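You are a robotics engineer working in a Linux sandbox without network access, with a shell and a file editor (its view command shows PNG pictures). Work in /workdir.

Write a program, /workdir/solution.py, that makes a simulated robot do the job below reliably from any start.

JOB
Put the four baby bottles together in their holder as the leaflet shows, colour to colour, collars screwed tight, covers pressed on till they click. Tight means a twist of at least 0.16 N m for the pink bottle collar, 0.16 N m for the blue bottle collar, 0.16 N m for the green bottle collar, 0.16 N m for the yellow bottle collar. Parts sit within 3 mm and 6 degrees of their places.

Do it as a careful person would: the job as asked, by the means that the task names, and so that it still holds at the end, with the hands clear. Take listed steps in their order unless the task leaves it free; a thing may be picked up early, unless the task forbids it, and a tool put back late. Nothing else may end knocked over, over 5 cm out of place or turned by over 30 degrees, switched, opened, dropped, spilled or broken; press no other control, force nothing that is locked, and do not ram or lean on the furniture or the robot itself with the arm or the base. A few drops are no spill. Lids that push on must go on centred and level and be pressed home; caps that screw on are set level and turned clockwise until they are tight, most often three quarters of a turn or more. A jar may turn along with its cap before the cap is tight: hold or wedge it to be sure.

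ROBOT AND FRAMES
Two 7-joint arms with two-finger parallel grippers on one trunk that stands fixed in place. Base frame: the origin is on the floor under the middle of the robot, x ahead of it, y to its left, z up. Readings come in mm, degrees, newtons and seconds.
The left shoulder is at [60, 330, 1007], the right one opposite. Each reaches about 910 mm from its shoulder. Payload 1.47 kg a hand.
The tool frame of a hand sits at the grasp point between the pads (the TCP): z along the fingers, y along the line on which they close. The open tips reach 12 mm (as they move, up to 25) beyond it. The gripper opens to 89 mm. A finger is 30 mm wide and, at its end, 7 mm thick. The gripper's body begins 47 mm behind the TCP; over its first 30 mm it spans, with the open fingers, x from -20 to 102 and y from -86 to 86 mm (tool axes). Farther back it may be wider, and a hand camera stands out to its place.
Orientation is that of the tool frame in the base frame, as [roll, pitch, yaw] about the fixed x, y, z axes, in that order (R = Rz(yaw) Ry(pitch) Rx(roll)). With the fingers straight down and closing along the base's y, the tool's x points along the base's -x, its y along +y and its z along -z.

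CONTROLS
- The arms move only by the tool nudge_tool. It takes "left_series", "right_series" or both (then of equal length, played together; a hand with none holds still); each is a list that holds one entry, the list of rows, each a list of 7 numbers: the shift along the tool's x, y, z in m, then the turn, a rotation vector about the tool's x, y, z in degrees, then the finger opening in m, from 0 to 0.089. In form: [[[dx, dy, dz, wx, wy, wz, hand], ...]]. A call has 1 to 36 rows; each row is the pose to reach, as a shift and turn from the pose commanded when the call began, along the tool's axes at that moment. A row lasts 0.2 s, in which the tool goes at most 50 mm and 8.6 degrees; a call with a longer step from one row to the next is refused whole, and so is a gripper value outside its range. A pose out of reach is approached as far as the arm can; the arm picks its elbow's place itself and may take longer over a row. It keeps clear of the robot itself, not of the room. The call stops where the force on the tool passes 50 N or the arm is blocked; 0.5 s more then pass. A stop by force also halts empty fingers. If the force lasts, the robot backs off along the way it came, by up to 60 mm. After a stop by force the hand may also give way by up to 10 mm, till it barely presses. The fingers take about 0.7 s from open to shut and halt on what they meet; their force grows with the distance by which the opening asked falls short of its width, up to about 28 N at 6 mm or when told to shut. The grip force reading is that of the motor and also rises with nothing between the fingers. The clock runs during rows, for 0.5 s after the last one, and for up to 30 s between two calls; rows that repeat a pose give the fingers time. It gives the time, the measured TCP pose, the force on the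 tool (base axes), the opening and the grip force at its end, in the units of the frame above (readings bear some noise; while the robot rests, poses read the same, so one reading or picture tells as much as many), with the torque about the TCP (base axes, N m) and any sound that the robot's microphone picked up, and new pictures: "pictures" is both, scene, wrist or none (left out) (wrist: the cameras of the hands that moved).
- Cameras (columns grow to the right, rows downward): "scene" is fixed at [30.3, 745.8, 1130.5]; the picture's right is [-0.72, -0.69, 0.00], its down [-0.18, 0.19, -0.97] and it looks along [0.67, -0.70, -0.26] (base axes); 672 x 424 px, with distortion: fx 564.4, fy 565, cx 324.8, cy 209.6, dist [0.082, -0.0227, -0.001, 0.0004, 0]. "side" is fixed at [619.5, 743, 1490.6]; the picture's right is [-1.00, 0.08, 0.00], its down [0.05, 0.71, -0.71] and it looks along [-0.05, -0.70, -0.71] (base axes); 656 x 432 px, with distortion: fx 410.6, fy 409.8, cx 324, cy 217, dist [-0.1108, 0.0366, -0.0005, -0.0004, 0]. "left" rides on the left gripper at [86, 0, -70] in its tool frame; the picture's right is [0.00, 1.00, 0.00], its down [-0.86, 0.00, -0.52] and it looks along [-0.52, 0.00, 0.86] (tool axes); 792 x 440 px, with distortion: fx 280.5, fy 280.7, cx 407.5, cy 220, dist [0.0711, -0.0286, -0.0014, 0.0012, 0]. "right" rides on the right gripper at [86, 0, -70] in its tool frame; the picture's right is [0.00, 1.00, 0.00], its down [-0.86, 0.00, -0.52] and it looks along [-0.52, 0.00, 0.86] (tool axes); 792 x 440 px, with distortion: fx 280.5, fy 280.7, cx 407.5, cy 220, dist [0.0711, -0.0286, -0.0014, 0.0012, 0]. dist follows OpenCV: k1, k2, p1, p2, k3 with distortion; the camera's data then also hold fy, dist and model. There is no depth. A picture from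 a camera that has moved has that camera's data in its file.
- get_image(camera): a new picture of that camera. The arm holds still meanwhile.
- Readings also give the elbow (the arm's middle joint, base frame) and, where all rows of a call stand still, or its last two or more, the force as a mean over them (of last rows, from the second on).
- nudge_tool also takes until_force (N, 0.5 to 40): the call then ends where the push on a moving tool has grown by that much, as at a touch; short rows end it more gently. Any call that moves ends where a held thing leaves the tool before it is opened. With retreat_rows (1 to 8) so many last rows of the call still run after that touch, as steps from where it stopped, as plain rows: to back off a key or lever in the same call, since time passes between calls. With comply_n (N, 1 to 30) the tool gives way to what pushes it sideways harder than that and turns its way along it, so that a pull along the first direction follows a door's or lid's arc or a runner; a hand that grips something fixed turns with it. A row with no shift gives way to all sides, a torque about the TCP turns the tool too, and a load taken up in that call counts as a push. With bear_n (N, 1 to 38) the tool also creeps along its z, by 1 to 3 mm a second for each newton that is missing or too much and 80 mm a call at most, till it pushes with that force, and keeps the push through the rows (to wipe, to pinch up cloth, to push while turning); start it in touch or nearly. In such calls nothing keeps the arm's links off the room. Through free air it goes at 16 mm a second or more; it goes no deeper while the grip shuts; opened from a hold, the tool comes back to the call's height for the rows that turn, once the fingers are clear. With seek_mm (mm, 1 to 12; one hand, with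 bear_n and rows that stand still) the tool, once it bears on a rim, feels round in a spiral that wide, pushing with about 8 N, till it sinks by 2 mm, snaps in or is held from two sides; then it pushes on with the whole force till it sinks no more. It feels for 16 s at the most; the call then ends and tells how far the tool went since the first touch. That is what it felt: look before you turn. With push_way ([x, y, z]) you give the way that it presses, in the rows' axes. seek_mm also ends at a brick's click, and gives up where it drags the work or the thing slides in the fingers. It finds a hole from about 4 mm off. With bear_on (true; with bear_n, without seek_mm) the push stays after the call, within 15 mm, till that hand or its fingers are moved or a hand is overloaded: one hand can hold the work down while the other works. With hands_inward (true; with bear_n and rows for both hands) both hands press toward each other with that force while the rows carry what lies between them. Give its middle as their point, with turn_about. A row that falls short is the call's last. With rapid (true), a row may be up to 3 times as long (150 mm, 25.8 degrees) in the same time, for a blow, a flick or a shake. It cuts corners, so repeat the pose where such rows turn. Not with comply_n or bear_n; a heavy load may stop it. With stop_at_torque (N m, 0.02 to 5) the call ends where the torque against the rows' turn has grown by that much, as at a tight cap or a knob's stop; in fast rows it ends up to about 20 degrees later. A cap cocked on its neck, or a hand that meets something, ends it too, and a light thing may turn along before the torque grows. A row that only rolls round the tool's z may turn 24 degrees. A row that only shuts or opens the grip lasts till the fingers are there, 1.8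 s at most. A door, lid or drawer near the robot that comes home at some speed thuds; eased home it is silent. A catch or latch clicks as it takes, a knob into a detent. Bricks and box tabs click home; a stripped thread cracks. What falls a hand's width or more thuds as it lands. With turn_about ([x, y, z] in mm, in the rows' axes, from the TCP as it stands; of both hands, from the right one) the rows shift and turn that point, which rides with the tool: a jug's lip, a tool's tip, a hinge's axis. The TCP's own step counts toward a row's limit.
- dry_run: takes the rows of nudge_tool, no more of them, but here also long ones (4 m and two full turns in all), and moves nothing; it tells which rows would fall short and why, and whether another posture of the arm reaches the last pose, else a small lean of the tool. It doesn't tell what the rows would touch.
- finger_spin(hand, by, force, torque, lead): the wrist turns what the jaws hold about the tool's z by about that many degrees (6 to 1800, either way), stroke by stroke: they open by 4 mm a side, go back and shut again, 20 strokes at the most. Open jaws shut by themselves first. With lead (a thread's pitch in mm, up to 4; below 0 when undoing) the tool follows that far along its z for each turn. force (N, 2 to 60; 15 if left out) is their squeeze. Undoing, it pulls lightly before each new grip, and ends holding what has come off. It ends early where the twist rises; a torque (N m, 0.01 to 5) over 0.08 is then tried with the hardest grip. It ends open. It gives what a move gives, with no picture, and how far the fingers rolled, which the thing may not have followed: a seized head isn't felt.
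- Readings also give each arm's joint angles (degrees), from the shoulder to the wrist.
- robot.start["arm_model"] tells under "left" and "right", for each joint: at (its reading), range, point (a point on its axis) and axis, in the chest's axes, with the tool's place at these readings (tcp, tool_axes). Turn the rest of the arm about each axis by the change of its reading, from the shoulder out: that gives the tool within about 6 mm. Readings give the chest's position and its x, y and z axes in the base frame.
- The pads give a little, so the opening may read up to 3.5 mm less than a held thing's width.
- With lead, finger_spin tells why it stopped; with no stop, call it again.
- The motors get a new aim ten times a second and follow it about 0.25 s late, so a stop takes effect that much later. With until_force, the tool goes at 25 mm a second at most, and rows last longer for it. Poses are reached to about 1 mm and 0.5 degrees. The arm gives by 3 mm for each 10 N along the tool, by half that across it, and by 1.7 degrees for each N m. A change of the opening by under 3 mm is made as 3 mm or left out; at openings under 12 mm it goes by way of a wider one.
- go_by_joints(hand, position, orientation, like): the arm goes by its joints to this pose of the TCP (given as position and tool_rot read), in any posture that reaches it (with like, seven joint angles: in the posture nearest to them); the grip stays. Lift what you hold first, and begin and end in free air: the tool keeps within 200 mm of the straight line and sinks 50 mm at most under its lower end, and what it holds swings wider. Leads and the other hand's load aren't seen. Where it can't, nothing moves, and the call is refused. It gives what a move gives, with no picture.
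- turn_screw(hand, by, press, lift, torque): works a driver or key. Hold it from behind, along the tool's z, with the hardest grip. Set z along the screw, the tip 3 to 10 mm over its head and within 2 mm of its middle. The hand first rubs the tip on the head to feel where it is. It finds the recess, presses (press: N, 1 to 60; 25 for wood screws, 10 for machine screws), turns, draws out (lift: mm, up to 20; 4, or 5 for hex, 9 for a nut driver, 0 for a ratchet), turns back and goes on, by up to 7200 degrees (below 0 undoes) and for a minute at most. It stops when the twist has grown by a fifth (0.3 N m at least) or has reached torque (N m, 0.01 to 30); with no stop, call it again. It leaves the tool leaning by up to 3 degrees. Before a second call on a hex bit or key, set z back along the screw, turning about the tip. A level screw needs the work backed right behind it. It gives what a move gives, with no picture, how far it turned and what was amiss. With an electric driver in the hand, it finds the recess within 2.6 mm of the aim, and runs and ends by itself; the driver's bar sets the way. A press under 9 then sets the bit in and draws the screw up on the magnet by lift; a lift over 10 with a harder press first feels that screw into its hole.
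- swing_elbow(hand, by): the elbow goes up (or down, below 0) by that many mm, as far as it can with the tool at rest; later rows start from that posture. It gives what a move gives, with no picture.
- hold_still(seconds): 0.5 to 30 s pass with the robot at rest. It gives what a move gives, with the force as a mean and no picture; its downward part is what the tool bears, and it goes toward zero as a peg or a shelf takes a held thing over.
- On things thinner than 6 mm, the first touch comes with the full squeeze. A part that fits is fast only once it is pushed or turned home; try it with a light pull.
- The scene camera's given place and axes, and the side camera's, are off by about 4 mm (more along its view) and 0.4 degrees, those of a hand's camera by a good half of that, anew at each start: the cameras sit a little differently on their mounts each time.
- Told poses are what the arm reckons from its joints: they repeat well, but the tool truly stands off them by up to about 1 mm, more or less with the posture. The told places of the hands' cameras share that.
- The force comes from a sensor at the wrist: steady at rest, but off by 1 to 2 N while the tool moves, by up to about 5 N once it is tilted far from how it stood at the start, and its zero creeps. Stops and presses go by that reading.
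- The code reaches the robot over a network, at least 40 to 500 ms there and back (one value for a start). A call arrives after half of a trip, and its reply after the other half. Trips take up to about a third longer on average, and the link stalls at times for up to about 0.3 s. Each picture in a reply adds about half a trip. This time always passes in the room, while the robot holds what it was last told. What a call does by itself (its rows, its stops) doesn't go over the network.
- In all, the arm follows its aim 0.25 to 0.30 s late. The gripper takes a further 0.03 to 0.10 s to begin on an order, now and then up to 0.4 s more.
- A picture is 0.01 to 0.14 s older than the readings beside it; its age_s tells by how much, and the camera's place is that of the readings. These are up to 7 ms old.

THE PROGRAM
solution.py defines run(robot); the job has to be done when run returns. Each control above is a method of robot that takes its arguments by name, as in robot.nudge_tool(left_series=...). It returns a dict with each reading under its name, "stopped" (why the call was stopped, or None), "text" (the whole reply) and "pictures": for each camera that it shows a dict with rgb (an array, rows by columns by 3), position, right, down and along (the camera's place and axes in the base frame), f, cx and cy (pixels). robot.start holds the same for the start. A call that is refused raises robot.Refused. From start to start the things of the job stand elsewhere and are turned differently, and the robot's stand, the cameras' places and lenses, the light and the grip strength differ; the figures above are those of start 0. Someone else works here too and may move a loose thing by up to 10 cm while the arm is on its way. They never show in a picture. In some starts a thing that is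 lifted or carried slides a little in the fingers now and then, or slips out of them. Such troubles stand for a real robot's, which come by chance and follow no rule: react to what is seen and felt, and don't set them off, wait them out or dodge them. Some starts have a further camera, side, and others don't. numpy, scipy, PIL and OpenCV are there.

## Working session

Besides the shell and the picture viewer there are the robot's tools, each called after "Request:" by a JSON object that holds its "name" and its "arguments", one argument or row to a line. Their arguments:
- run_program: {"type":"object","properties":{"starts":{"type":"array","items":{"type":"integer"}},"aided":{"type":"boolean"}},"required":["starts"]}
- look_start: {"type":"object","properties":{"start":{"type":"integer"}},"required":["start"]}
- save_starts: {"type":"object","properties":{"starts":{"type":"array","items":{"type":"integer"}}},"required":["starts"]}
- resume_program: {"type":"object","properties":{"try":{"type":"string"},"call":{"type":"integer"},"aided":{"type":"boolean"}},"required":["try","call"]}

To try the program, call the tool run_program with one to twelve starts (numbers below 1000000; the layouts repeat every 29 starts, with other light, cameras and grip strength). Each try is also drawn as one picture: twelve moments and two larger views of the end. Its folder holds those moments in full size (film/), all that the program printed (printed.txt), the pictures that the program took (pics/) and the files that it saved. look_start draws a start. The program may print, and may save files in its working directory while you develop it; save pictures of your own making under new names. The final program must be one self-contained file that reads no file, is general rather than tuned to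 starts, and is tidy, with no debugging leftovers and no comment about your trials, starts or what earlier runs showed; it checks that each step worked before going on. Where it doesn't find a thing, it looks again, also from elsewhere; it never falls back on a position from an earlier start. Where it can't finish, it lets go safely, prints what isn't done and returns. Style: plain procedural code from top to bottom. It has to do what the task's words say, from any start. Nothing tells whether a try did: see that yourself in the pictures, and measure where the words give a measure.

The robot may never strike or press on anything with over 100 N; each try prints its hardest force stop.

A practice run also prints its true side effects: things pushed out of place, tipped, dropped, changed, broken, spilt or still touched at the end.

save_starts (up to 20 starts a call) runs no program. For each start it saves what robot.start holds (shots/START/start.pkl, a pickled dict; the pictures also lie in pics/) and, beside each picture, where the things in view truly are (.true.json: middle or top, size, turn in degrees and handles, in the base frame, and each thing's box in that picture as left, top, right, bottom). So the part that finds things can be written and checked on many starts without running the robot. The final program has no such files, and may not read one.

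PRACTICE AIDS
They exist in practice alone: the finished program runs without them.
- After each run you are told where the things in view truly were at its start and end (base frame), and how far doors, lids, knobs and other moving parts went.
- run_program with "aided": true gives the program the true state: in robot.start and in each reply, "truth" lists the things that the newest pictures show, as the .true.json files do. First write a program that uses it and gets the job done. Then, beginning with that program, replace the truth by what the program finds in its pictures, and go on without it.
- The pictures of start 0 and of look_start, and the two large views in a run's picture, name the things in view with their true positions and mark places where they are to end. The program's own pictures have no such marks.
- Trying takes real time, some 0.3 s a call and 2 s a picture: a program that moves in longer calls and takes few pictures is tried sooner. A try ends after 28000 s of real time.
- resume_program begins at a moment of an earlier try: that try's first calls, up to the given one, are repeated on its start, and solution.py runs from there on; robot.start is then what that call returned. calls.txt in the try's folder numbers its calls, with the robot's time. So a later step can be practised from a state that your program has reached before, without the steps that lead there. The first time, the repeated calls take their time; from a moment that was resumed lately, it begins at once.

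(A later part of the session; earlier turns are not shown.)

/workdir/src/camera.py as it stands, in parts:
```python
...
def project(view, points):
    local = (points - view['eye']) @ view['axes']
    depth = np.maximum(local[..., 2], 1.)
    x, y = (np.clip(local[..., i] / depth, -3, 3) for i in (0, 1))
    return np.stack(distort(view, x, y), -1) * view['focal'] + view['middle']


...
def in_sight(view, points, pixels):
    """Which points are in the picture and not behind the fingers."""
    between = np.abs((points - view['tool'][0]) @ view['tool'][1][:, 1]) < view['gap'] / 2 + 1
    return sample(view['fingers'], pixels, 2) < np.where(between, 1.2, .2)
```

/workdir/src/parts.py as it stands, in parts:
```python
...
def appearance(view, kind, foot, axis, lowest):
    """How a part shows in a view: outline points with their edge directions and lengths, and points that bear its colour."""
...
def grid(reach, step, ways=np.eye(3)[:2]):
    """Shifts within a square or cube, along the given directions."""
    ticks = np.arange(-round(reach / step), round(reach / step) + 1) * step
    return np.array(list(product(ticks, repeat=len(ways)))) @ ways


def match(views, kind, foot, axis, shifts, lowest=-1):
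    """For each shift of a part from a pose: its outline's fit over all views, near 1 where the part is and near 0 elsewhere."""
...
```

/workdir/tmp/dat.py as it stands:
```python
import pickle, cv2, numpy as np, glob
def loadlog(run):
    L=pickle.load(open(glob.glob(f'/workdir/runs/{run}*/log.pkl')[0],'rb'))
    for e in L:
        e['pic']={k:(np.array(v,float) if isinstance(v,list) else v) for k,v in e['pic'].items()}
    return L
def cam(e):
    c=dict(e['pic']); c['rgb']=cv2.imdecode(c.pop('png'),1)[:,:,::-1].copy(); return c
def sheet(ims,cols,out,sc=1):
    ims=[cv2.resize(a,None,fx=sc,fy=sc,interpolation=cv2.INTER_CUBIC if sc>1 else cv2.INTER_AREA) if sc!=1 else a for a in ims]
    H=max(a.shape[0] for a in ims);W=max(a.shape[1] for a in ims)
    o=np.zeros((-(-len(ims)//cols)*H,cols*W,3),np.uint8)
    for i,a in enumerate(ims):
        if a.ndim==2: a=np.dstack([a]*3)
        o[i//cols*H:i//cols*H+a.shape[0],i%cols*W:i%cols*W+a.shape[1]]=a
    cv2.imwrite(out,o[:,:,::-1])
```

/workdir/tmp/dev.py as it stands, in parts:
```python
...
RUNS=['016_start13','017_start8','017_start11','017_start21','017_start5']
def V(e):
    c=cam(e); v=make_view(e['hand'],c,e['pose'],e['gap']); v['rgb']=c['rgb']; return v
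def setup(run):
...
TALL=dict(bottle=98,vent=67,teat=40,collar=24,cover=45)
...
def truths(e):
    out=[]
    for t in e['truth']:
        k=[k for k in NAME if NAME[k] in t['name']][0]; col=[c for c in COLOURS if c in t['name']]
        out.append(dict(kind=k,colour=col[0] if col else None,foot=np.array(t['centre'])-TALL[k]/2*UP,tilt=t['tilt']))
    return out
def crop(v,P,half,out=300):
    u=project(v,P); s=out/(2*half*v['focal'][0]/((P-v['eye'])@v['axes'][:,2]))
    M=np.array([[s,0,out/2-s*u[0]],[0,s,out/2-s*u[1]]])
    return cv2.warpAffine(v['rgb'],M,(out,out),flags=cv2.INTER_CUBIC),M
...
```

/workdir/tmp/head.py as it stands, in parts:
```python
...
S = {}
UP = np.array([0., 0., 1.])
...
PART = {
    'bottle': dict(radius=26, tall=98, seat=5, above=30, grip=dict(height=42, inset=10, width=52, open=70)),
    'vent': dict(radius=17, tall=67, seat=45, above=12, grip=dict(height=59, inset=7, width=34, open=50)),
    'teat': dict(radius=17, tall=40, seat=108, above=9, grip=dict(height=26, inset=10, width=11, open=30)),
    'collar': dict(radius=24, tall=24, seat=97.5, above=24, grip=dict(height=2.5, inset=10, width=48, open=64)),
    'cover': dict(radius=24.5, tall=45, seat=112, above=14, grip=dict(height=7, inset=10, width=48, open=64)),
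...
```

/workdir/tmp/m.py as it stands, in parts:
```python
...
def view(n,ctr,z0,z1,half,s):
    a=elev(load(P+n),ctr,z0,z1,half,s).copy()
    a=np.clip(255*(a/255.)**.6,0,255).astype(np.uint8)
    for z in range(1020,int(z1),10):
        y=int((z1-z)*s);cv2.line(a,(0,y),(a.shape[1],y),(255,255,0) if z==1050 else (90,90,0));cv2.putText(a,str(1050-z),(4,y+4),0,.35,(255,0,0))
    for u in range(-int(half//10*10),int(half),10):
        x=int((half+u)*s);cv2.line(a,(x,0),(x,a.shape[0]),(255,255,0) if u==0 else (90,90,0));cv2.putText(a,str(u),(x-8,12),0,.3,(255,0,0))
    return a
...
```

```bash
cd /workdir && cat >> src/parts.py <<'E'


def held_pose(view, kind, foot, axis, reach=12):
    """Foot, axis and fit of a part between the pads, which may have slid along them and tipped about the closing line."""
    closing, half = view['tool'][1][:, 1], PART[kind]['tall'] / 2
    middle = foot + half * axis
    sight = (middle - view['eye']) / np.linalg.norm(middle - view['eye'])
    across = np.cross(closing, sight)
    best = None
    for tips, reach, step in (((-8, -4, 0, 4, 8), reach, .6), ((-3, -2, -1, 0, 1, 2, 3), 1.6, .2)):
        shifts = grid(reach, step, np.array([across, 3 * sight]))
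        shifts = shifts[np.linalg.norm(shifts, axis=1) < max(reach, 4)]
        for tipped in Rot.from_rotvec(np.outer(tips, closing), degrees=True).apply(axis):
            fits = match([view], kind, middle - half * tipped, tipped, shifts, PART[kind].get('lowest', -1))
            if best is None or fits.max() > best[0]:
                best = fits.max(), middle + shifts[fits.argmax()], tipped
        _, middle, axis = best
        sideways = grid(2.5, .25, closing[None])
        middle = middle + sideways[match([view], kind, middle - half * axis, axis, sideways).argmax()]
    return middle - half * axis, axis, best[0]
E
cd tmp && cat > t6.py <<'E'
from dev import *
R={}
for run in RUNS:
    L=setup(run); ref=None
    for e in L:
        if e['tag'] not in('held','lifted','above','over'): continue
        v=V(e); P,Q=e['pose']
        k,c,at=e['part']
        if e['tag']=='held':
            t=min([t for t in truths(e) if t['kind']==k],key=lambda t:np.linalg.norm(t['foot']-at))
            inh=Q.T@(t['foot']-P); ax=Q.T@UP; ref=None
        t=min([t for t in truths(e) if t['kind']==k],key=lambda t:np.linalg.norm(t['foot']-P-Q@inh),default=None)
        if t is None: continue
        t0=time.time()
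        f,a,s=held_pose(v,k,P+Q@inh,Q@ax)
        out=Q[:,0]*[1,1,0]; out/=np.linalg.norm(out); B=np.array([out,np.cross(UP,out),UP])
        err=B@(f+a*TALL[k]/2-t['foot']-UP*TALL[k]/2); tip=np.degrees(np.arcsin(a@out))
        r=np.r_[err,tip]
        if ref is None: ref=r; R.setdefault((k,'held'),[]).append((*r,s))
        else:
            R.setdefault((k,'diff'),[]).append((*(r-ref),s))
            mv=B@(t['foot']-P-Q@inh)
            if np.linalg.norm((r-ref)[:3])>2.5 or np.linalg.norm(mv)>2.5: print(run,e['tag'],k,c,'slid',mv.round(1),t['tilt'],'err',(r-ref).round(1),'%.2f'%s)
for k in sorted(R):
    a=np.array(R[k]); print(k,len(a),'mean',a[:,:4].mean(0),'sd',a[:,:4].std(0),'fit',np.percentile(a[:,4],[0,10,50]))
print(time.time()-t0)
E
python t6.py | cut -c1-170
```

```text
016_start13 lifted bottle green slid [-0.9 -0.   0. ] 0 err [-1.  -1.1 -3.8  0. ] 0.64
016_start13 lifted bottle pink slid [ 0.7 -0.3  0.4] 0 err [-2.4 -0.9 -3.6 -1. ] 0.54
016_start13 above bottle pink slid [ 0.7 -0.   0.1] 0 err [-2.2  0.7 -2.7  0.1] 0.51
016_start13 lifted vent None slid [-0.7  0.6 -0.4] 1 err [-3.1 -0.  -3.2  5.1] 1.01
016_start13 above vent None slid [-0.1 -0.2 -0.7] 1 err [-3.1  0.6 -5.4  3.2] 1.17
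016_start13 over vent None slid [-1.   0.1 -0.4] 1 err [-1.9  0.3 -4.6  3.2] 1.27
016_start13 lifted vent None slid [ 0.1 -0.1 -0.8] 0 err [-3.3 -0.4 -3.   5. ] 1.12
016_start13 above vent None slid [ 0.4  0.4 -0.8] 0 err [-5.5 -0.4 -2.8  7.9] 1.23
016_start13 lifted vent None slid [ 0.  -0.6 -0.3] 0 err [-4.2  0.  -4.7  3. ] 0.93
016_start13 above vent None slid [-0.4  0.1 -0.3] 0 err [-3.2 -0.2 -6.2 -1.2] 0.76
016_start13 over vent None slid [-0.1 -0.1 -0.7] 0 err [ 5.4  0.7 -6.5 -4.2] 0.58
016_start13 above vent None slid [-0.3 -0.  -0.3] 0 err [-1.3  0.5 -4.2 -3.9] 0.63
016_start13 over vent None slid [-0.   0.5 -0.6] 0 err [-3.3  0.4 -7.1 -4.9] 0.60
016_start13 lifted teat None slid [  -0.7   -0.5 -155.3] 0 err [ -3.8  -1.  163.2   1.7] 0.24
016_start13 lifted teat None slid [   5.    -0.1 -152. ] 0 err [ -8.8   5.5 152.3   7. ] 0.12
016_start13 lifted teat None slid [   0.6    0.2 -157.3] 0 err [  8.9   3.8 139.8  -4. ] 0.25
016_start13 lifted teat None slid [  -0.3   -0.3 -156.6] 0 err [ 12.5   5.  144.3  -6. ] 0.21
016_start13 lifted teat None slid [  -0.4    1.6 -156.5] 0 err [ 14.3  -1.9 167.9  -4. ] 0.14
016_start13 lifted teat None slid [   0.8   -0.4 -157. ] 0 err [ -6.7   4.2 144.8   4. ] 0.12
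016_start13 lifted teat None slid [   0.3    0.6 -156.5] 0 err [ -5.4   3.8 143.5   9.3] 0.11
016_start13 lifted teat None slid [   0.7   -0.5 -156.9] 0 err [ 14.2   3.3 152.9  -7. ] 0.19
016_start13 lifted teat None slid [   0.4   -0.5 -156.9] 0 err [ -5.9   4.7 147.7   5. ] 0.13
016_start13 lifted teat None slid [   0.1    0.2 -156. ] 0 err [ 13.1   4.  144.4  -7. ] 0.21
016_start13 lifted teat None slid [   0.3    0.3 -156.3] 0 err [ -5.3   3.4 148.8   9. ] 0.12
016_start13 lifted teat None slid [   0.3   -0.3 -156.7] 0 err [ -6.1   2.9 142.6   9. ] 0.14
017_start8 lifted bottle yellow slid [-1.1  0.4 -0.1] 0 err [ 0.6 -2.6 -0.4  0. ] 0.59
017_start8 over bottle yellow slid [-1.2  0.3  0.3] 0 err [ 0.2 -2.8  0.  -0.3] 0.57
017_start8 lifted bottle blue slid [ 0.3 -0.  -2.2] 0 err [-0.7  0.3 -2.4  0.2] 0.70
017_start8 above bottle blue slid [ 0.5  0.6 -2.4] 0 err [-1.  -0.3  0.7  2.2] 0.52
017_start8 over bottle blue slid [ 0.6  0.9 -2.3] 0 err [-1.1 -1.4 -0.2 -0.8] 0.63
017_start8 above bottle pink slid [-0.4 -0.9  0.3] 1 err [-1.5  1.  -2.  -0.1] 0.52
017_start8 over bottle pink slid [ 0.4 -0.2 -0.1] 1 err [-2.1 -0.1 -5.2 -3.1] 0.51
017_start8 lifted vent None slid [-0.7 -0.  -1.1] 1 err [-0.4 -0.4 -4.9  0.7] 1.16
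017_start8 above vent None slid [-0.9 -0.5 -1.4] 1 err [-3.6  0.2 -6.6  6.8] 1.25
017_start8 over vent None slid [-1.4 -0.3 -0.7] 1 err [-1.1  0.  -6.4  2.5] 1.21
017_start8 above vent None slid [-0.1 -0.2 -0.1] 1 err [ 5.9  0.5 -1.  -9.9] 1.10
017_start8 lifted vent None slid [-0.2 -1.1 -0.6] 0 err [-2.8  0.9 -2.4  2. ] 1.03
017_start8 above vent None slid [-0.8 -0.4 -0.3] 1 err [-3.4  0.4 -2.9  4.1] 1.10
017_start8 over vent None slid [ 0.1 -1.  -1. ] 1 err [-3.5  1.2 -1.2  4.1] 1.10
017_start8 lifted vent None slid [-0.4 -0.3 -0. ] 0 err [  3.6   0.3  -2.5 -10. ] 0.99
017_start8 above vent None slid [-0.4 -0.4 -0.5] 1 err [ 1.7  0.4 -3.1 -6.8] 0.83
017_start8 over vent None slid [-0.5 -0.5 -0.7] 1 err [ 3.1  0.2 -1.6 -7.9] 0.92
017_start8 above teat None slid [-0.2  0.2 -0.7] 3 err [11.8  0.7  2.1 -5.1] 0.62
017_start8 over teat None slid [-0.5  0.1 -0.6] 3 err [ 9.1  0.7 -0.8  2.9] 0.81
017_start8 lifted teat None slid [-0.  -0.2  0.5] 3 err [-4.2  0.2 -9.2 -6.2] 0.50
017_start8 above teat None slid [-0.6  0.3  0.5] 3 err [-3.9  1.7 -9.  -7.4] 0.47
017_start8 over teat None slid [-0.5  0.3  0.9] 3 err [ 9.4 -0.5 -4.7  0.6] 0.76
017_start8 lifted teat None slid [0.  0.2 0.2] 1 err [ 0.7 -2.2  1.5  1.1] 0.52
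017_start8 over teat None slid [0.2 0.  0.2] 1 err [10.4 -2.  -1.9 10.1] 0.58
017_start8 lifted teat None slid [-0.8  0.4  5.1] 1 err [-1.9  2.6 -2.2 -9. ] 0.56
017_start8 above teat None slid [-0.6 -0.1  5.1] 1 err [-2.2  3.1 -2.3 -9.1] 0.57
017_start8 over teat None slid [-0.4  0.   4.9] 1 err [10.7  2.7 -2.3 -0.1] 0.58
017_start8 lifted collar blue slid [-0.8  0.   0.2] 0 err [-1.4 -0.5 -3.   3. ] 1.08
017_start8 above collar blue slid [-0.2  0.3  0.3] 0 err [-2.3 -1.  -3.   2.9] 0.95
017_start8 over collar blue slid [-0.3  0.3  0.7] 0 err [-1.8 -1.1 -3.6  2.9] 1.08
017_start8 lifted cover pink slid [ 0.1  0.1 -0.4] 0 err [-2.6 -2.2 -9.5 -3.9] 0.59
017_start8 above cover pink slid [-0.7 -0.3 -0.3] 1 err [-5.6  0.1 -5.6  4.1] 0.64
017_start8 lifted cover blue slid [-0.7  0.7 -0.9] 0 err [ 2.3  1.7  1.2 -3. ] 0.62
017_start8 over cover blue slid [-0.9  0.5 -0. ] 0 err [  1.9   1.7   2.2 -11.1] 0.63
017_start11 lifted bottle blue slid [ 0.1 -0.2  0.3] 0 err [-1.6  1.  -2.9  0. ] 0.71
017_start11 lifted vent None slid [0.1 1.  0.1] 0 err [-6.3 -1.   1.1 11. ] 1.16
017_start11 above vent None slid [-0.   1.1 -0. ] 1 err [-6.  -1.4  0.1 11.4] 1.18
017_start11 over vent None slid [ 0.3  0.7 -0. ] 1 err [-7.  -0.7  0.2 12.4] 1.25
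017_start11 lifted vent None slid [ 0.1  0.9 -0.7] 0 err [-2.7 -0.9 -3.3  5. ] 0.63
017_start11 above vent None slid [ 0.2  0.6 -0.1] 0 err [-1.6 -0.2 -5.2  2.9] 0.87
017_start11 lifted vent None slid [-0.3 -0.   0.3] 0 err [  8.   -0.2   3.9 -11.9] 0.61
017_start11 above vent None slid [-1.   0.3  0.8] 0 err [-3.2  0.7 -9.   1.9] 0.98
017_start11 over vent None slid [-0.7  0.9  0.6] 0 err [-2.4  0.2 -7.9  0.9] 0.95
017_start11 lifted vent None slid [-0.1  0.9 -0.8] 1 err [ 5.  -1.4  4.1 -8. ] 0.53
017_start11 above vent None slid [-1.   0.4 -1.1] 1 err [  7.   -1.    2.7 -10.9] 0.55
017_start11 over vent None slid [-0.9  0.3 -0.4] 1 err [ 4.2 -0.3 -0.2 -7.9] 0.63
017_start11 lifted teat None slid [ 0.5 -0.8  0.2] 2 err [-1.2  3.6 -1.8  0. ] 0.62
017_start11 above teat None slid [ 0.4 -1.3  0.3] 1 err [-1.   3.8 -1.4  0.2] 0.61
017_start11 over teat None slid [ 0.6 -1.   0.3] 1 err [-0.   3.  -1.8 -3.8] 0.85
017_start11 above teat None slid [0.1 0.3 0.4] 0 err [11.  -1.5 16.1 -5.1] 0.60
017_start11 over teat None slid [-0.4  0.5  0.2] 0 err [ 0.7 -3.1  1.  -0.1] 0.75
017_start11 lifted teat None slid [-0.3 -0.2  0.2] 1 err [-1.8  0.  -4.5 -2. ] 0.57
017_start11 above teat None slid [-0.  -0.2  0.3] 1 err [-1.2  2.7 -5.   3.3] 0.49
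017_start11 over teat None slid [-0.  -0.1  0.1] 1 err [ 2.2  2.6 -0.5 -7.7] 0.65
017_start11 lifted teat None slid [-0.4 -0.4 -0.1] 1 err [0.6 0.1 2.5 2. ] 0.60
017_start11 above teat None slid [ 0.2 -0.   0.5] 2 err [11.9  2.   8.9 -3.6] 0.76
017_start11 over teat None slid [ 0.2 -0.1  0.7] 2 err [ 0.8  1.7 -3.4 -4.6] 0.79
017_start11 lifted collar pink slid [ 0.5 -0.4  0.2] 0 err [-4.8 -0.3 -4.6  1. ] 0.71
017_start11 above collar pink slid [ 1.  -0.3  0.5] 0 err [-2.9  1.3 -3.6  1.7] 0.61
017_start11 over collar pink slid [-0.  -0.2 -0.2] 0 err [ 2.7  0.4  3.5 -7.3] 1.00
017_start11 over collar blue slid [-0.  -0.1  0.7] 0 err [-2.2 -0.3 -2.9  4.9] 0.82
017_start11 over cover pink slid [-0.4  0.2  0.5] 1 err [ 6.  -0.3  9.5 -0.9] 0.84
017_start11 above cover blue slid [-0.5 -0.9 -0.8] 0 err [-1.6  2.9  0.6  4.9] 0.58
017_start11 over cover blue slid [-0.7 -0.7 -1. ] 0 err [-0.6  2.8  0.4 -2.1] 0.52
017_start21 over bottle blue slid [ 0.2  0.2 -0.2] 0 err [-1.8  1.  -4.6 -2.3] 0.56
017_start21 lifted bottle pink slid [0.3 0.9 0.4] 0 err [-0.7 -2.9  0.5  1. ] 0.53
017_start21 above bottle pink slid [-0.1  0.9 -0.4] 0 err [ 0.2 -2.6  1.7  1. ] 0.51
017_start21 over bottle pink slid [-0.4  0.  -0.3] 0 err [ 1.4 -0.3  3.2  1. ] 0.61
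017_start21 lifted vent None slid [-0.  -0.6 -0.2] 0 err [-5.1  1.5 -5.3  4. ] 0.88
017_start21 above vent None slid [-0.3 -0.1 -0.2] 0 err [-4.1  0.4 -3.6  3.7] 1.05
017_start21 over vent None slid [-0.2 -0.1 -0.7] 0 err [-4.4  0.4 -2.4  4.9] 0.99
017_start21 lifted vent None slid [ 0.4  0.3 -0.8] 0 err [ -0.9  -0.4  -8.  -12.8] 0.65
017_start21 above vent None slid [-0.1  0.3 -0.6] 0 err [ -8.2  -0.9 -17.2  -5.6] 0.57
017_start21 over vent None slid [ 0.  -0.  -0.8] 0 err [ -3.1  -0.9 -10.2  -8.6] 0.89
017_start21 lifted vent None slid [-0.  -0.2 -0.8] 0 err [-8.7  0.  -1.9 14. ] 1.06
017_start21 above vent None slid [ 0.3 -0.8 -1. ] 0 err [-7.6  0.7 -0.  13.2] 1.01
017_start21 over vent None slid [ 0.8 -0.9 -0.8] 0 err [-3.9  0.6 -0.7  6.1] 1.10
017_start21 lifted vent None slid [ 0.  -0.4 -0.7] 0 err [-5.2  0.8 -4.1  5. ] 0.98
017_start21 above vent None slid [ 0.3  0.1 -1. ] 1 err [-5.1  0.3 -4.5  5.1] 1.09
017_start21 over vent None slid [ 0.8  0.6 -1. ] 1 err [-5.7 -0.7 -3.9  6.1] 1.00
017_start21 lifted vent None slid [-0.5  0.2 -0.3] 0 err [-2.2 -0.4 -2.5  1.9] 0.81
017_start21 above vent None slid [-0.4  0.4 -0.6] 0 err [-3.8 -0.6 -2.9  3.9] 0.78
017_start21 over vent None slid [-0.8  0.6 -0.1] 0 err [-2.8 -0.6 -2.4  3.9] 0.78
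017_start21 lifted teat None slid [ 0.1  0.7 -0. ] 1 err [-0.4 -3.6 -0.5 -0.1] 0.66
017_start21 above teat None slid [0.6 1.  0.2] 1 err [ 9.2 -1.9  6.1 -7.3] 0.58
017_start21 over teat None slid [0.6 1.1 0.1] 1 err [-0.2 -2.3 -3.9 -4.3] 0.77
017_start21 lifted teat None slid [-0.3 -0.5  0.6] 1 err [-0.8  3.7 -2.7 -1.1] 0.55
017_start21 above teat None slid [-0.2 -0.3  0.5] 1 err [-1.9  3.2 -4.9 -1.2] 0.49
017_start21 over teat None slid [ 0.2 -0.6  0.5] 1 err [14.6  2.9  8.1  0.8] 0.53
017_start21 lifted teat None slid [-0.4  0.3 -0.3] 2 err [-0.9 -2.8 -0.4  2. ] 0.57
017_start21 above teat None slid [0.3 0.3 0.5] 2 err [0.4 0.2 2.5 3. ] 0.50
017_start21 over teat None slid [-0.1  0.1  0.5] 2 err [ 9.5 -1.7  0.8  5. ] 0.59
017_start21 lifted collar blue slid [ 0.3  0.2 -0.1] 0 err [  6.7  -1.1   9.2 -12. ] 0.75
017_start21 above collar blue slid [ 0.  -0.1  0.6] 0 err [-1.   1.4 -2.2 -0.2] 0.64
017_start21 above cover pink slid [-0.4  0.4 -0.7] 0 err [-0.4  2.3  1.1  2.8] 0.59
017_start21 over cover pink slid [-0.7  0.7 -0.3] 0 err [ 5.8  1.7  7.1 -7.2] 0.65
017_start21 lifted cover blue slid [ 0.4  1.2 -1.3] 0 err [-2.2  0.2 -1.8  1.1] 0.67
017_start21 above cover blue slid [ 0.8  0.8 -0.7] 0 err [-0.2  1.   2.5  2.1] 0.58
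017_start21 over cover blue slid [ 0.7  1.3 -0.6] 0 err [ 4.  -0.6  7.6 -0.9] 0.85
017_start5 lifted bottle pink slid [-1.1  0.3 -0.3] 0 err [ 0.2 -0.   9.9  8. ] 0.58
017_start5 lifted vent None slid [ 0.3  0.4 -0.7] 0 err [-5.1 -0.4 -5.6  8. ] 1.19
017_start5 above vent None slid [ 1.2  1.8 -1.4] 3 err [-2.  -1.7 -5.2  4. ] 1.29
017_start5 over vent None slid [ 0.8  1.8 -1.5] 3 err [-6.  -1.6 -5.4 12. ] 1.27
017_start5 lifted vent None slid [-1.6  0.8  0.2] 2 err [-7.  -0.5 -9.  13. ] 0.89
017_start5 above vent None slid [-0.6 -0.9  0.7] 1 err [ -4.2  -0.3 -13.1   0.8] 0.97
017_start5 over vent None slid [-0.   0.2  0.4] 1 err [ 6.6  0.1  1.1 -9.7] 0.64
017_start5 above vent None slid [-1.  -0.4 -1.1] 1 err [-3.   0.4 -8.3 -0.8] 0.94
017_start5 over vent None slid [-0.4 -0.4 -0.9] 1 err [-3.4  0.1 -8.5 -0.8] 0.89
017_start5 lifted teat None slid [-0.1  0.1  0.1] 1 err [-0.7 -3.3 -2.4  0. ] 0.64
017_start5 above teat None slid [-0.  -0.   0.3] 1 err [11.7 -1.2  8.  -6.2] 0.64
017_start5 over teat None slid [-0.1 -0.1  0.1] 1 err [ 0.6 -2.9 -2.1 -3.2] 0.74
017_start5 lifted teat None slid [-0.2 -0.3  0.7] 1 err [0.8 0.6 5.4 3. ] 0.59
017_start5 above teat None slid [-0.9 -0.1  0.8] 1 err [13.5  2.6  9.7 -3.3] 0.54
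017_start5 above teat None slid [-0.3  0.6 -0.2] 2 err [11.3 -0.   1.2 -5.9] 0.67
017_start5 over teat None slid [ 0.6  0.7 -0.5] 2 err [ 3.9 -0.1  3.7  0.1] 0.60
017_start5 above teat None slid [-0.3 -0.2  0. ] 1 err [-1.7 -1.3  1.7 -6. ] 0.49
017_start5 over teat None slid [-1.1 -0.1  0.5] 0 err [ 4.1 -0.6 -1.4 -1. ] 0.71
017_start5 lifted collar pink slid [ -58.6  146.3 -157.1] 0 err [  49.7 -144.9  160.5    8. ] 0.15
017_start5 lifted collar blue slid [ 0.1 -0.4  0.6] 0 err [ 3.5  0.4  4.2 -9. ] 1.03
017_start5 above collar blue slid [-1.6 -0.8  6.7] 0 err [ 3.5  0.6  5.5 -8.7] 0.80
017_start5 over collar blue slid [-2.  -0.2  6.4] 0 err [ 3.   0.1  4.9 -7.9] 0.92
017_start5 lifted cover blue slid [ 0.4 -0.3 -0.1] 0 err [-0.5  0.6 -4.1 -4. ] 0.68
017_start5 over cover blue slid [-0.3 -0.5 -0.2] 1 err [ 3.   1.6  4.1 -2.2] 0.77
('bottle', 'diff') 60 mean [-0.46 -0.3  -0.27  0.34] sd [0.79 1.06 1.96 1.45] fit [0.5  0.51 0.59]
('bottle', 'held') 20 mean [-1.34 -0.46 -1.23 -0.3 ] sd [0.75 0.63 1.7  0.46] fit [0.62 0.65 0.76]
('collar', 'diff') 22 mean [ 2.29 -6.75  7.27 -0.74] sd [10.63 30.15 33.6   4.89] fit [0.15 0.65 0.95]
('collar', 'held') 8 mean [-1.83 -0.77 -1.34  3.25] sd [2.21 0.31 3.15 4.55] fit [0.74 0.76 0.93]
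('cover', 'diff') 21 mean [ 0.46  0.77  0.93 -0.92] sd [2.69 1.32 4.14 4.06] fit [0.52 0.58 0.65]
('cover', 'held') 7 mean [-3.78 -1.44 -4.4   2.  ] sd [1.34 0.86 2.59 1.41] fit [0.61 0.64 0.74]
('teat', 'diff') 60 mean [ 2.53  0.88 29.99 -1.08] sd [ 6.36  2.37 59.94  4.67] fit [0.11 0.14 0.58]
('teat', 'held') 28 mean [-2.93 -0.72 -3.9  -3.04] sd [2.62 1.14 7.97 3.25] fit [0.1  0.47 0.66]
('vent', 'diff') 63 mean [-1.92 -0.03 -3.54  1.19] sd [3.82 0.7  3.84 6.63] fit [0.5  0.61 0.97]
('vent', 'held') 21 mean [-1.32 -0.41  0.15  3.48] sd [2.92 0.7  3.39 5.84] fit [0.61 0.76 0.9 ]
0.05047607421875
```

```bash
cd /workdir/tmp && cat > t7.py <<'E'
from dev import *
D=[]
for run in RUNS:
    L=setup(run)
    for e in L:
        if e['tag'] not in('held','lifted','above','over'): continue
        P,Q=e['pose']; k,c,at=e['part']
        if e['tag']=='held':
            t=min([t for t in truths(e) if t['kind']==k],key=lambda t:np.linalg.norm(t['foot']-at))
            inh=Q.T@(t['foot']-P); ax=Q.T@UP; D.append([])
        t=min([t for t in truths(e) if t['kind']==k],key=lambda t:np.linalg.norm(t['foot']-P-Q@inh),default=None)
        if t is None or np.linalg.norm(t['foot']-P-Q@inh)>20: continue
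        v=V(e); D[-1].append((k,e['tag'],v,P+Q@inh,Q@ax,t['foot'],run))
def edges(v,mode,sig,lev):
    im=v['rgb'].astype(np.float32)
    im={'log':np.log(im+8),'lin':im/60,'sq':(im/255)**2.2*4,'sqrt':np.sqrt(im+4)/5}[mode]
    im=cv2.GaussianBlur(im,(0,0),sig)
    g=im.mean(2,keepdims=True);c=g+1.6*(im-g)
    gx, gy = (cv2.Sobel(c, cv2.CV_32F, *order, scale=1 / 8) for order in ((1, 0), (0, 1)))
    xx, yy, xy = (gx * gx).mean(2), (gy * gy).mean(2), (gx * gy).mean(2)
    level = cv2.GaussianBlur(xx + yy, (0, 0), lev) + 4 * np.median(xx + yy) + 1e-5
    v['edges'] = np.dstack([(xx - yy) / level, 2 * xy / level])
def hp(view,kind,foot,axis):
    closing=view['tool'][1][:,1]; mid=foot+axis*dict(vent=64,bottle=70,teat=30,collar=20,cover=25)[kind]
    sight=(mid-view['eye'])/np.linalg.norm(mid-view['eye']); across=np.cross(closing,sight)
    f=foot
    for reach,step,ways in ((9,.5,[across,2.5*sight]),(1.5,.25,[across,2.5*sight,closing]),(.4,.1,[across,2.5*sight,closing])):
        sh=grid(reach,step,np.array(ways)); sh=sh[np.linalg.norm(sh,axis=1)<10]
        s=match([view],kind,f,axis,sh,57 if kind=='vent' else -1); f=f+sh[s.argmax()]
    return f,s.max(),np.array([across,closing,sight])
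for mode,sig,lev in (('log',1,2),('lin',1,2),('lin',1.5,3),('sq',1,2)):
    R={}
    for seq in D:
        ref=None
        for k,tag,v,f0,a0,tf,run in seq:
            edges(v,mode,sig,lev); f,s,B=hp(v,k,f0,a0); r=B@(f-tf)
            if tag=='held': ref=r; R.setdefault((k,'h'),[]).append(r)
            else: R.setdefault((k,'d'),[]).append(r-ref); R.setdefault((k,'a'),[]).append(r)
    print(mode,sig,lev)
    for k in TALL:
        d=np.abs(R[k,'d']);a=np.array(R[k,'a']);m=np.median(a,0); print('  %-7s'%k,'diff50',np.median(d,0),'90',np.percentile(d,90,axis=0),'abs med',m,'90',np.percentile(abs(a-m),90,axis=0))
E
python t7.py
```

```text
log 1 2
  bottle  diff50 [0.38 0.33 0.43] 90 [1.06 1.04 3.77] abs med [-0.39  0.62  0.08] 90 [1.24 1.18 3.72]
  vent    diff50 [0.38 0.52 2.  ] 90 [1.2  1.06 5.43] abs med [0.24 0.73 2.71] 90 [1.06 1.6  3.56]
  teat    diff50 [0.81 0.69 3.  ] 90 [8.74 2.96 8.02] abs med [0.06 0.23 4.73] 90 [8.72 1.8  8.73]
  collar  diff50 [0.25 0.24 0.77] 90 [0.84 0.85 1.66] abs med [-0.3   1.02  0.75] 90 [0.88 0.53 1.24]
  cover   diff50 [0.86 1.93 6.58] 90 [ 1.66  3.13 11.24] abs med [-0.39  1.06  4.61] 90 [1.3  1.52 5.88]
lin 1 2
  bottle  diff50 [0.38 0.28 0.41] 90 [1.04 0.74 1.29] abs med [-0.31  0.61 -0.04] 90 [1.31 1.02 2.23]
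  vent    diff50 [0.38 0.49 1.4 ] 90 [1.09 1.07 4.95] abs med [0.21 0.73 2.22] 90 [1.12 1.64 3.72]
  teat    diff50 [1.33 0.78 3.03] 90 [ 9.27  2.5  10.  ] abs med [0.47 0.5  3.79] 90 [8.86 1.92 9.44]
  collar  diff50 [0.33 0.27 0.68] 90 [0.8  0.82 1.57] abs med [-0.3   1.09  0.65] 90 [0.83 0.46 1.22]
  cover   diff50 [1.46 0.49 4.63] 90 [2.46 1.38 7.65] abs med [-0.39  0.91  4.41] 90 [1.3  1.37 6.01]
lin 1.5 3
  bottle  diff50 [0.37 0.37 0.47] 90 [0.96 1.08 4.58] abs med [-0.4   0.71  0.42] 90 [1.16 1.11 4.04]
  vent    diff50 [0.4  0.49 1.75] 90 [0.98 1.05 4.44] abs med [0.11 0.66 2.71] 90 [1.17 1.64 3.18]
  teat    diff50 [0.8  1.02 2.22] 90 [10.2   2.81  7.82] abs med [0.09 0.45 5.  ] 90 [9.81 1.76 6.77]
  collar  diff50 [0.34 0.37 0.76] 90 [0.8  0.82 1.41] abs med [-0.3   1.08  0.69] 90 [0.83 0.47 1.13]
  cover   diff50 [0.68 0.82 6.2 ] 90 [ 1.83  1.67 10.61] abs med [-0.6   0.5   3.54] 90 [1.69 1.43 5.08]
sq 1 2
  bottle  diff50 [0.43 0.3  0.4 ] 90 [1.06 0.77 0.98] abs med [-0.29  0.64 -0.01] 90 [1.29 0.94 2.01]
  vent    diff50 [0.42 0.47 1.37] 90 [1.12 1.   3.77] abs med [0.19 0.66 1.73] 90 [1.11 1.64 3.04]
  teat    diff50 [2.38 0.71 2.82] 90 [10.12  2.33  6.86] abs med [1.37 0.67 3.29] 90 [8.2  1.63 7.96]
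  collar  diff50 [0.38 0.25 0.56] 90 [0.8  0.82 1.41] abs med [-0.3   0.99  0.43] 90 [0.83 0.5  1.17]
  cover   diff50 [0.58 0.44 6.03] 90 [1.96 1.52 8.99] abs med [-0.5   0.64  4.32] 90 [1.41 1.39 6.26]
```

```bash
cd /workdir/tmp && cat >> dev.py <<'E'
def overlay(v,kind,foot,axis,half=40,out=380,low=-1,gain=1.6,extra=None):
    im,M=crop(v,foot+axis*TALL[kind]*(.9 if kind=='vent' else .55),half,out); im=cv2.convertScaleAbs(im,alpha=gain)
    for f,a,col in [(foot,axis,(0,255,0))]+(extra or []):
        pts=appearance(v,kind,f,a,low)[0]; px=project(v,pts); ok=in_sight(v,pts,px)
        for p,o in zip(px,ok): cv2.circle(im,tuple(((M@[*p,1])*8).round().astype(int)),8,col if o else (255,0,0),-1,cv2.LINE_AA,3)
    return im
E
cat > t8.py <<'E'
from dev import *
ims={k:[] for k in TALL}
for run in RUNS[1:3]:
    L=setup(run); n={}
    for e in L:
        if e['tag'] not in('held','lifted','above','over'): continue
        P,Q=e['pose']; k,c,at=e['part']
        if e['tag']=='held':
            t=min([t for t in truths(e) if t['kind']==k],key=lambda t:np.linalg.norm(t['foot']-at))
            inh=Q.T@(t['foot']-P); ax=Q.T@UP; n[k]=n.get(k,0)+1
        if n[k]!=(2 if run==RUNS[1] else 1) or e['tag']=='over' or (e['tag']=='lifted' and run==RUNS[2]): continue
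        t=min([t for t in truths(e) if t['kind']==k],key=lambda t:np.linalg.norm(t['foot']-P-Q@inh))
        dz=S['holder'][e['hand']][:3]-[751.1,105.1,769.5]
        ims[k].append(overlay(V(e),k,t['foot']+dz*[1,1,0],UP,dict(vent=26,teat=26,cover=40,collar=36,bottle=60)[k],low=57 if k=='vent' else -1))
sheet(ims['vent']+ims['teat']+ims['cover'],5,'a.png')
E
python t8.py
```

```text
(no output)
```

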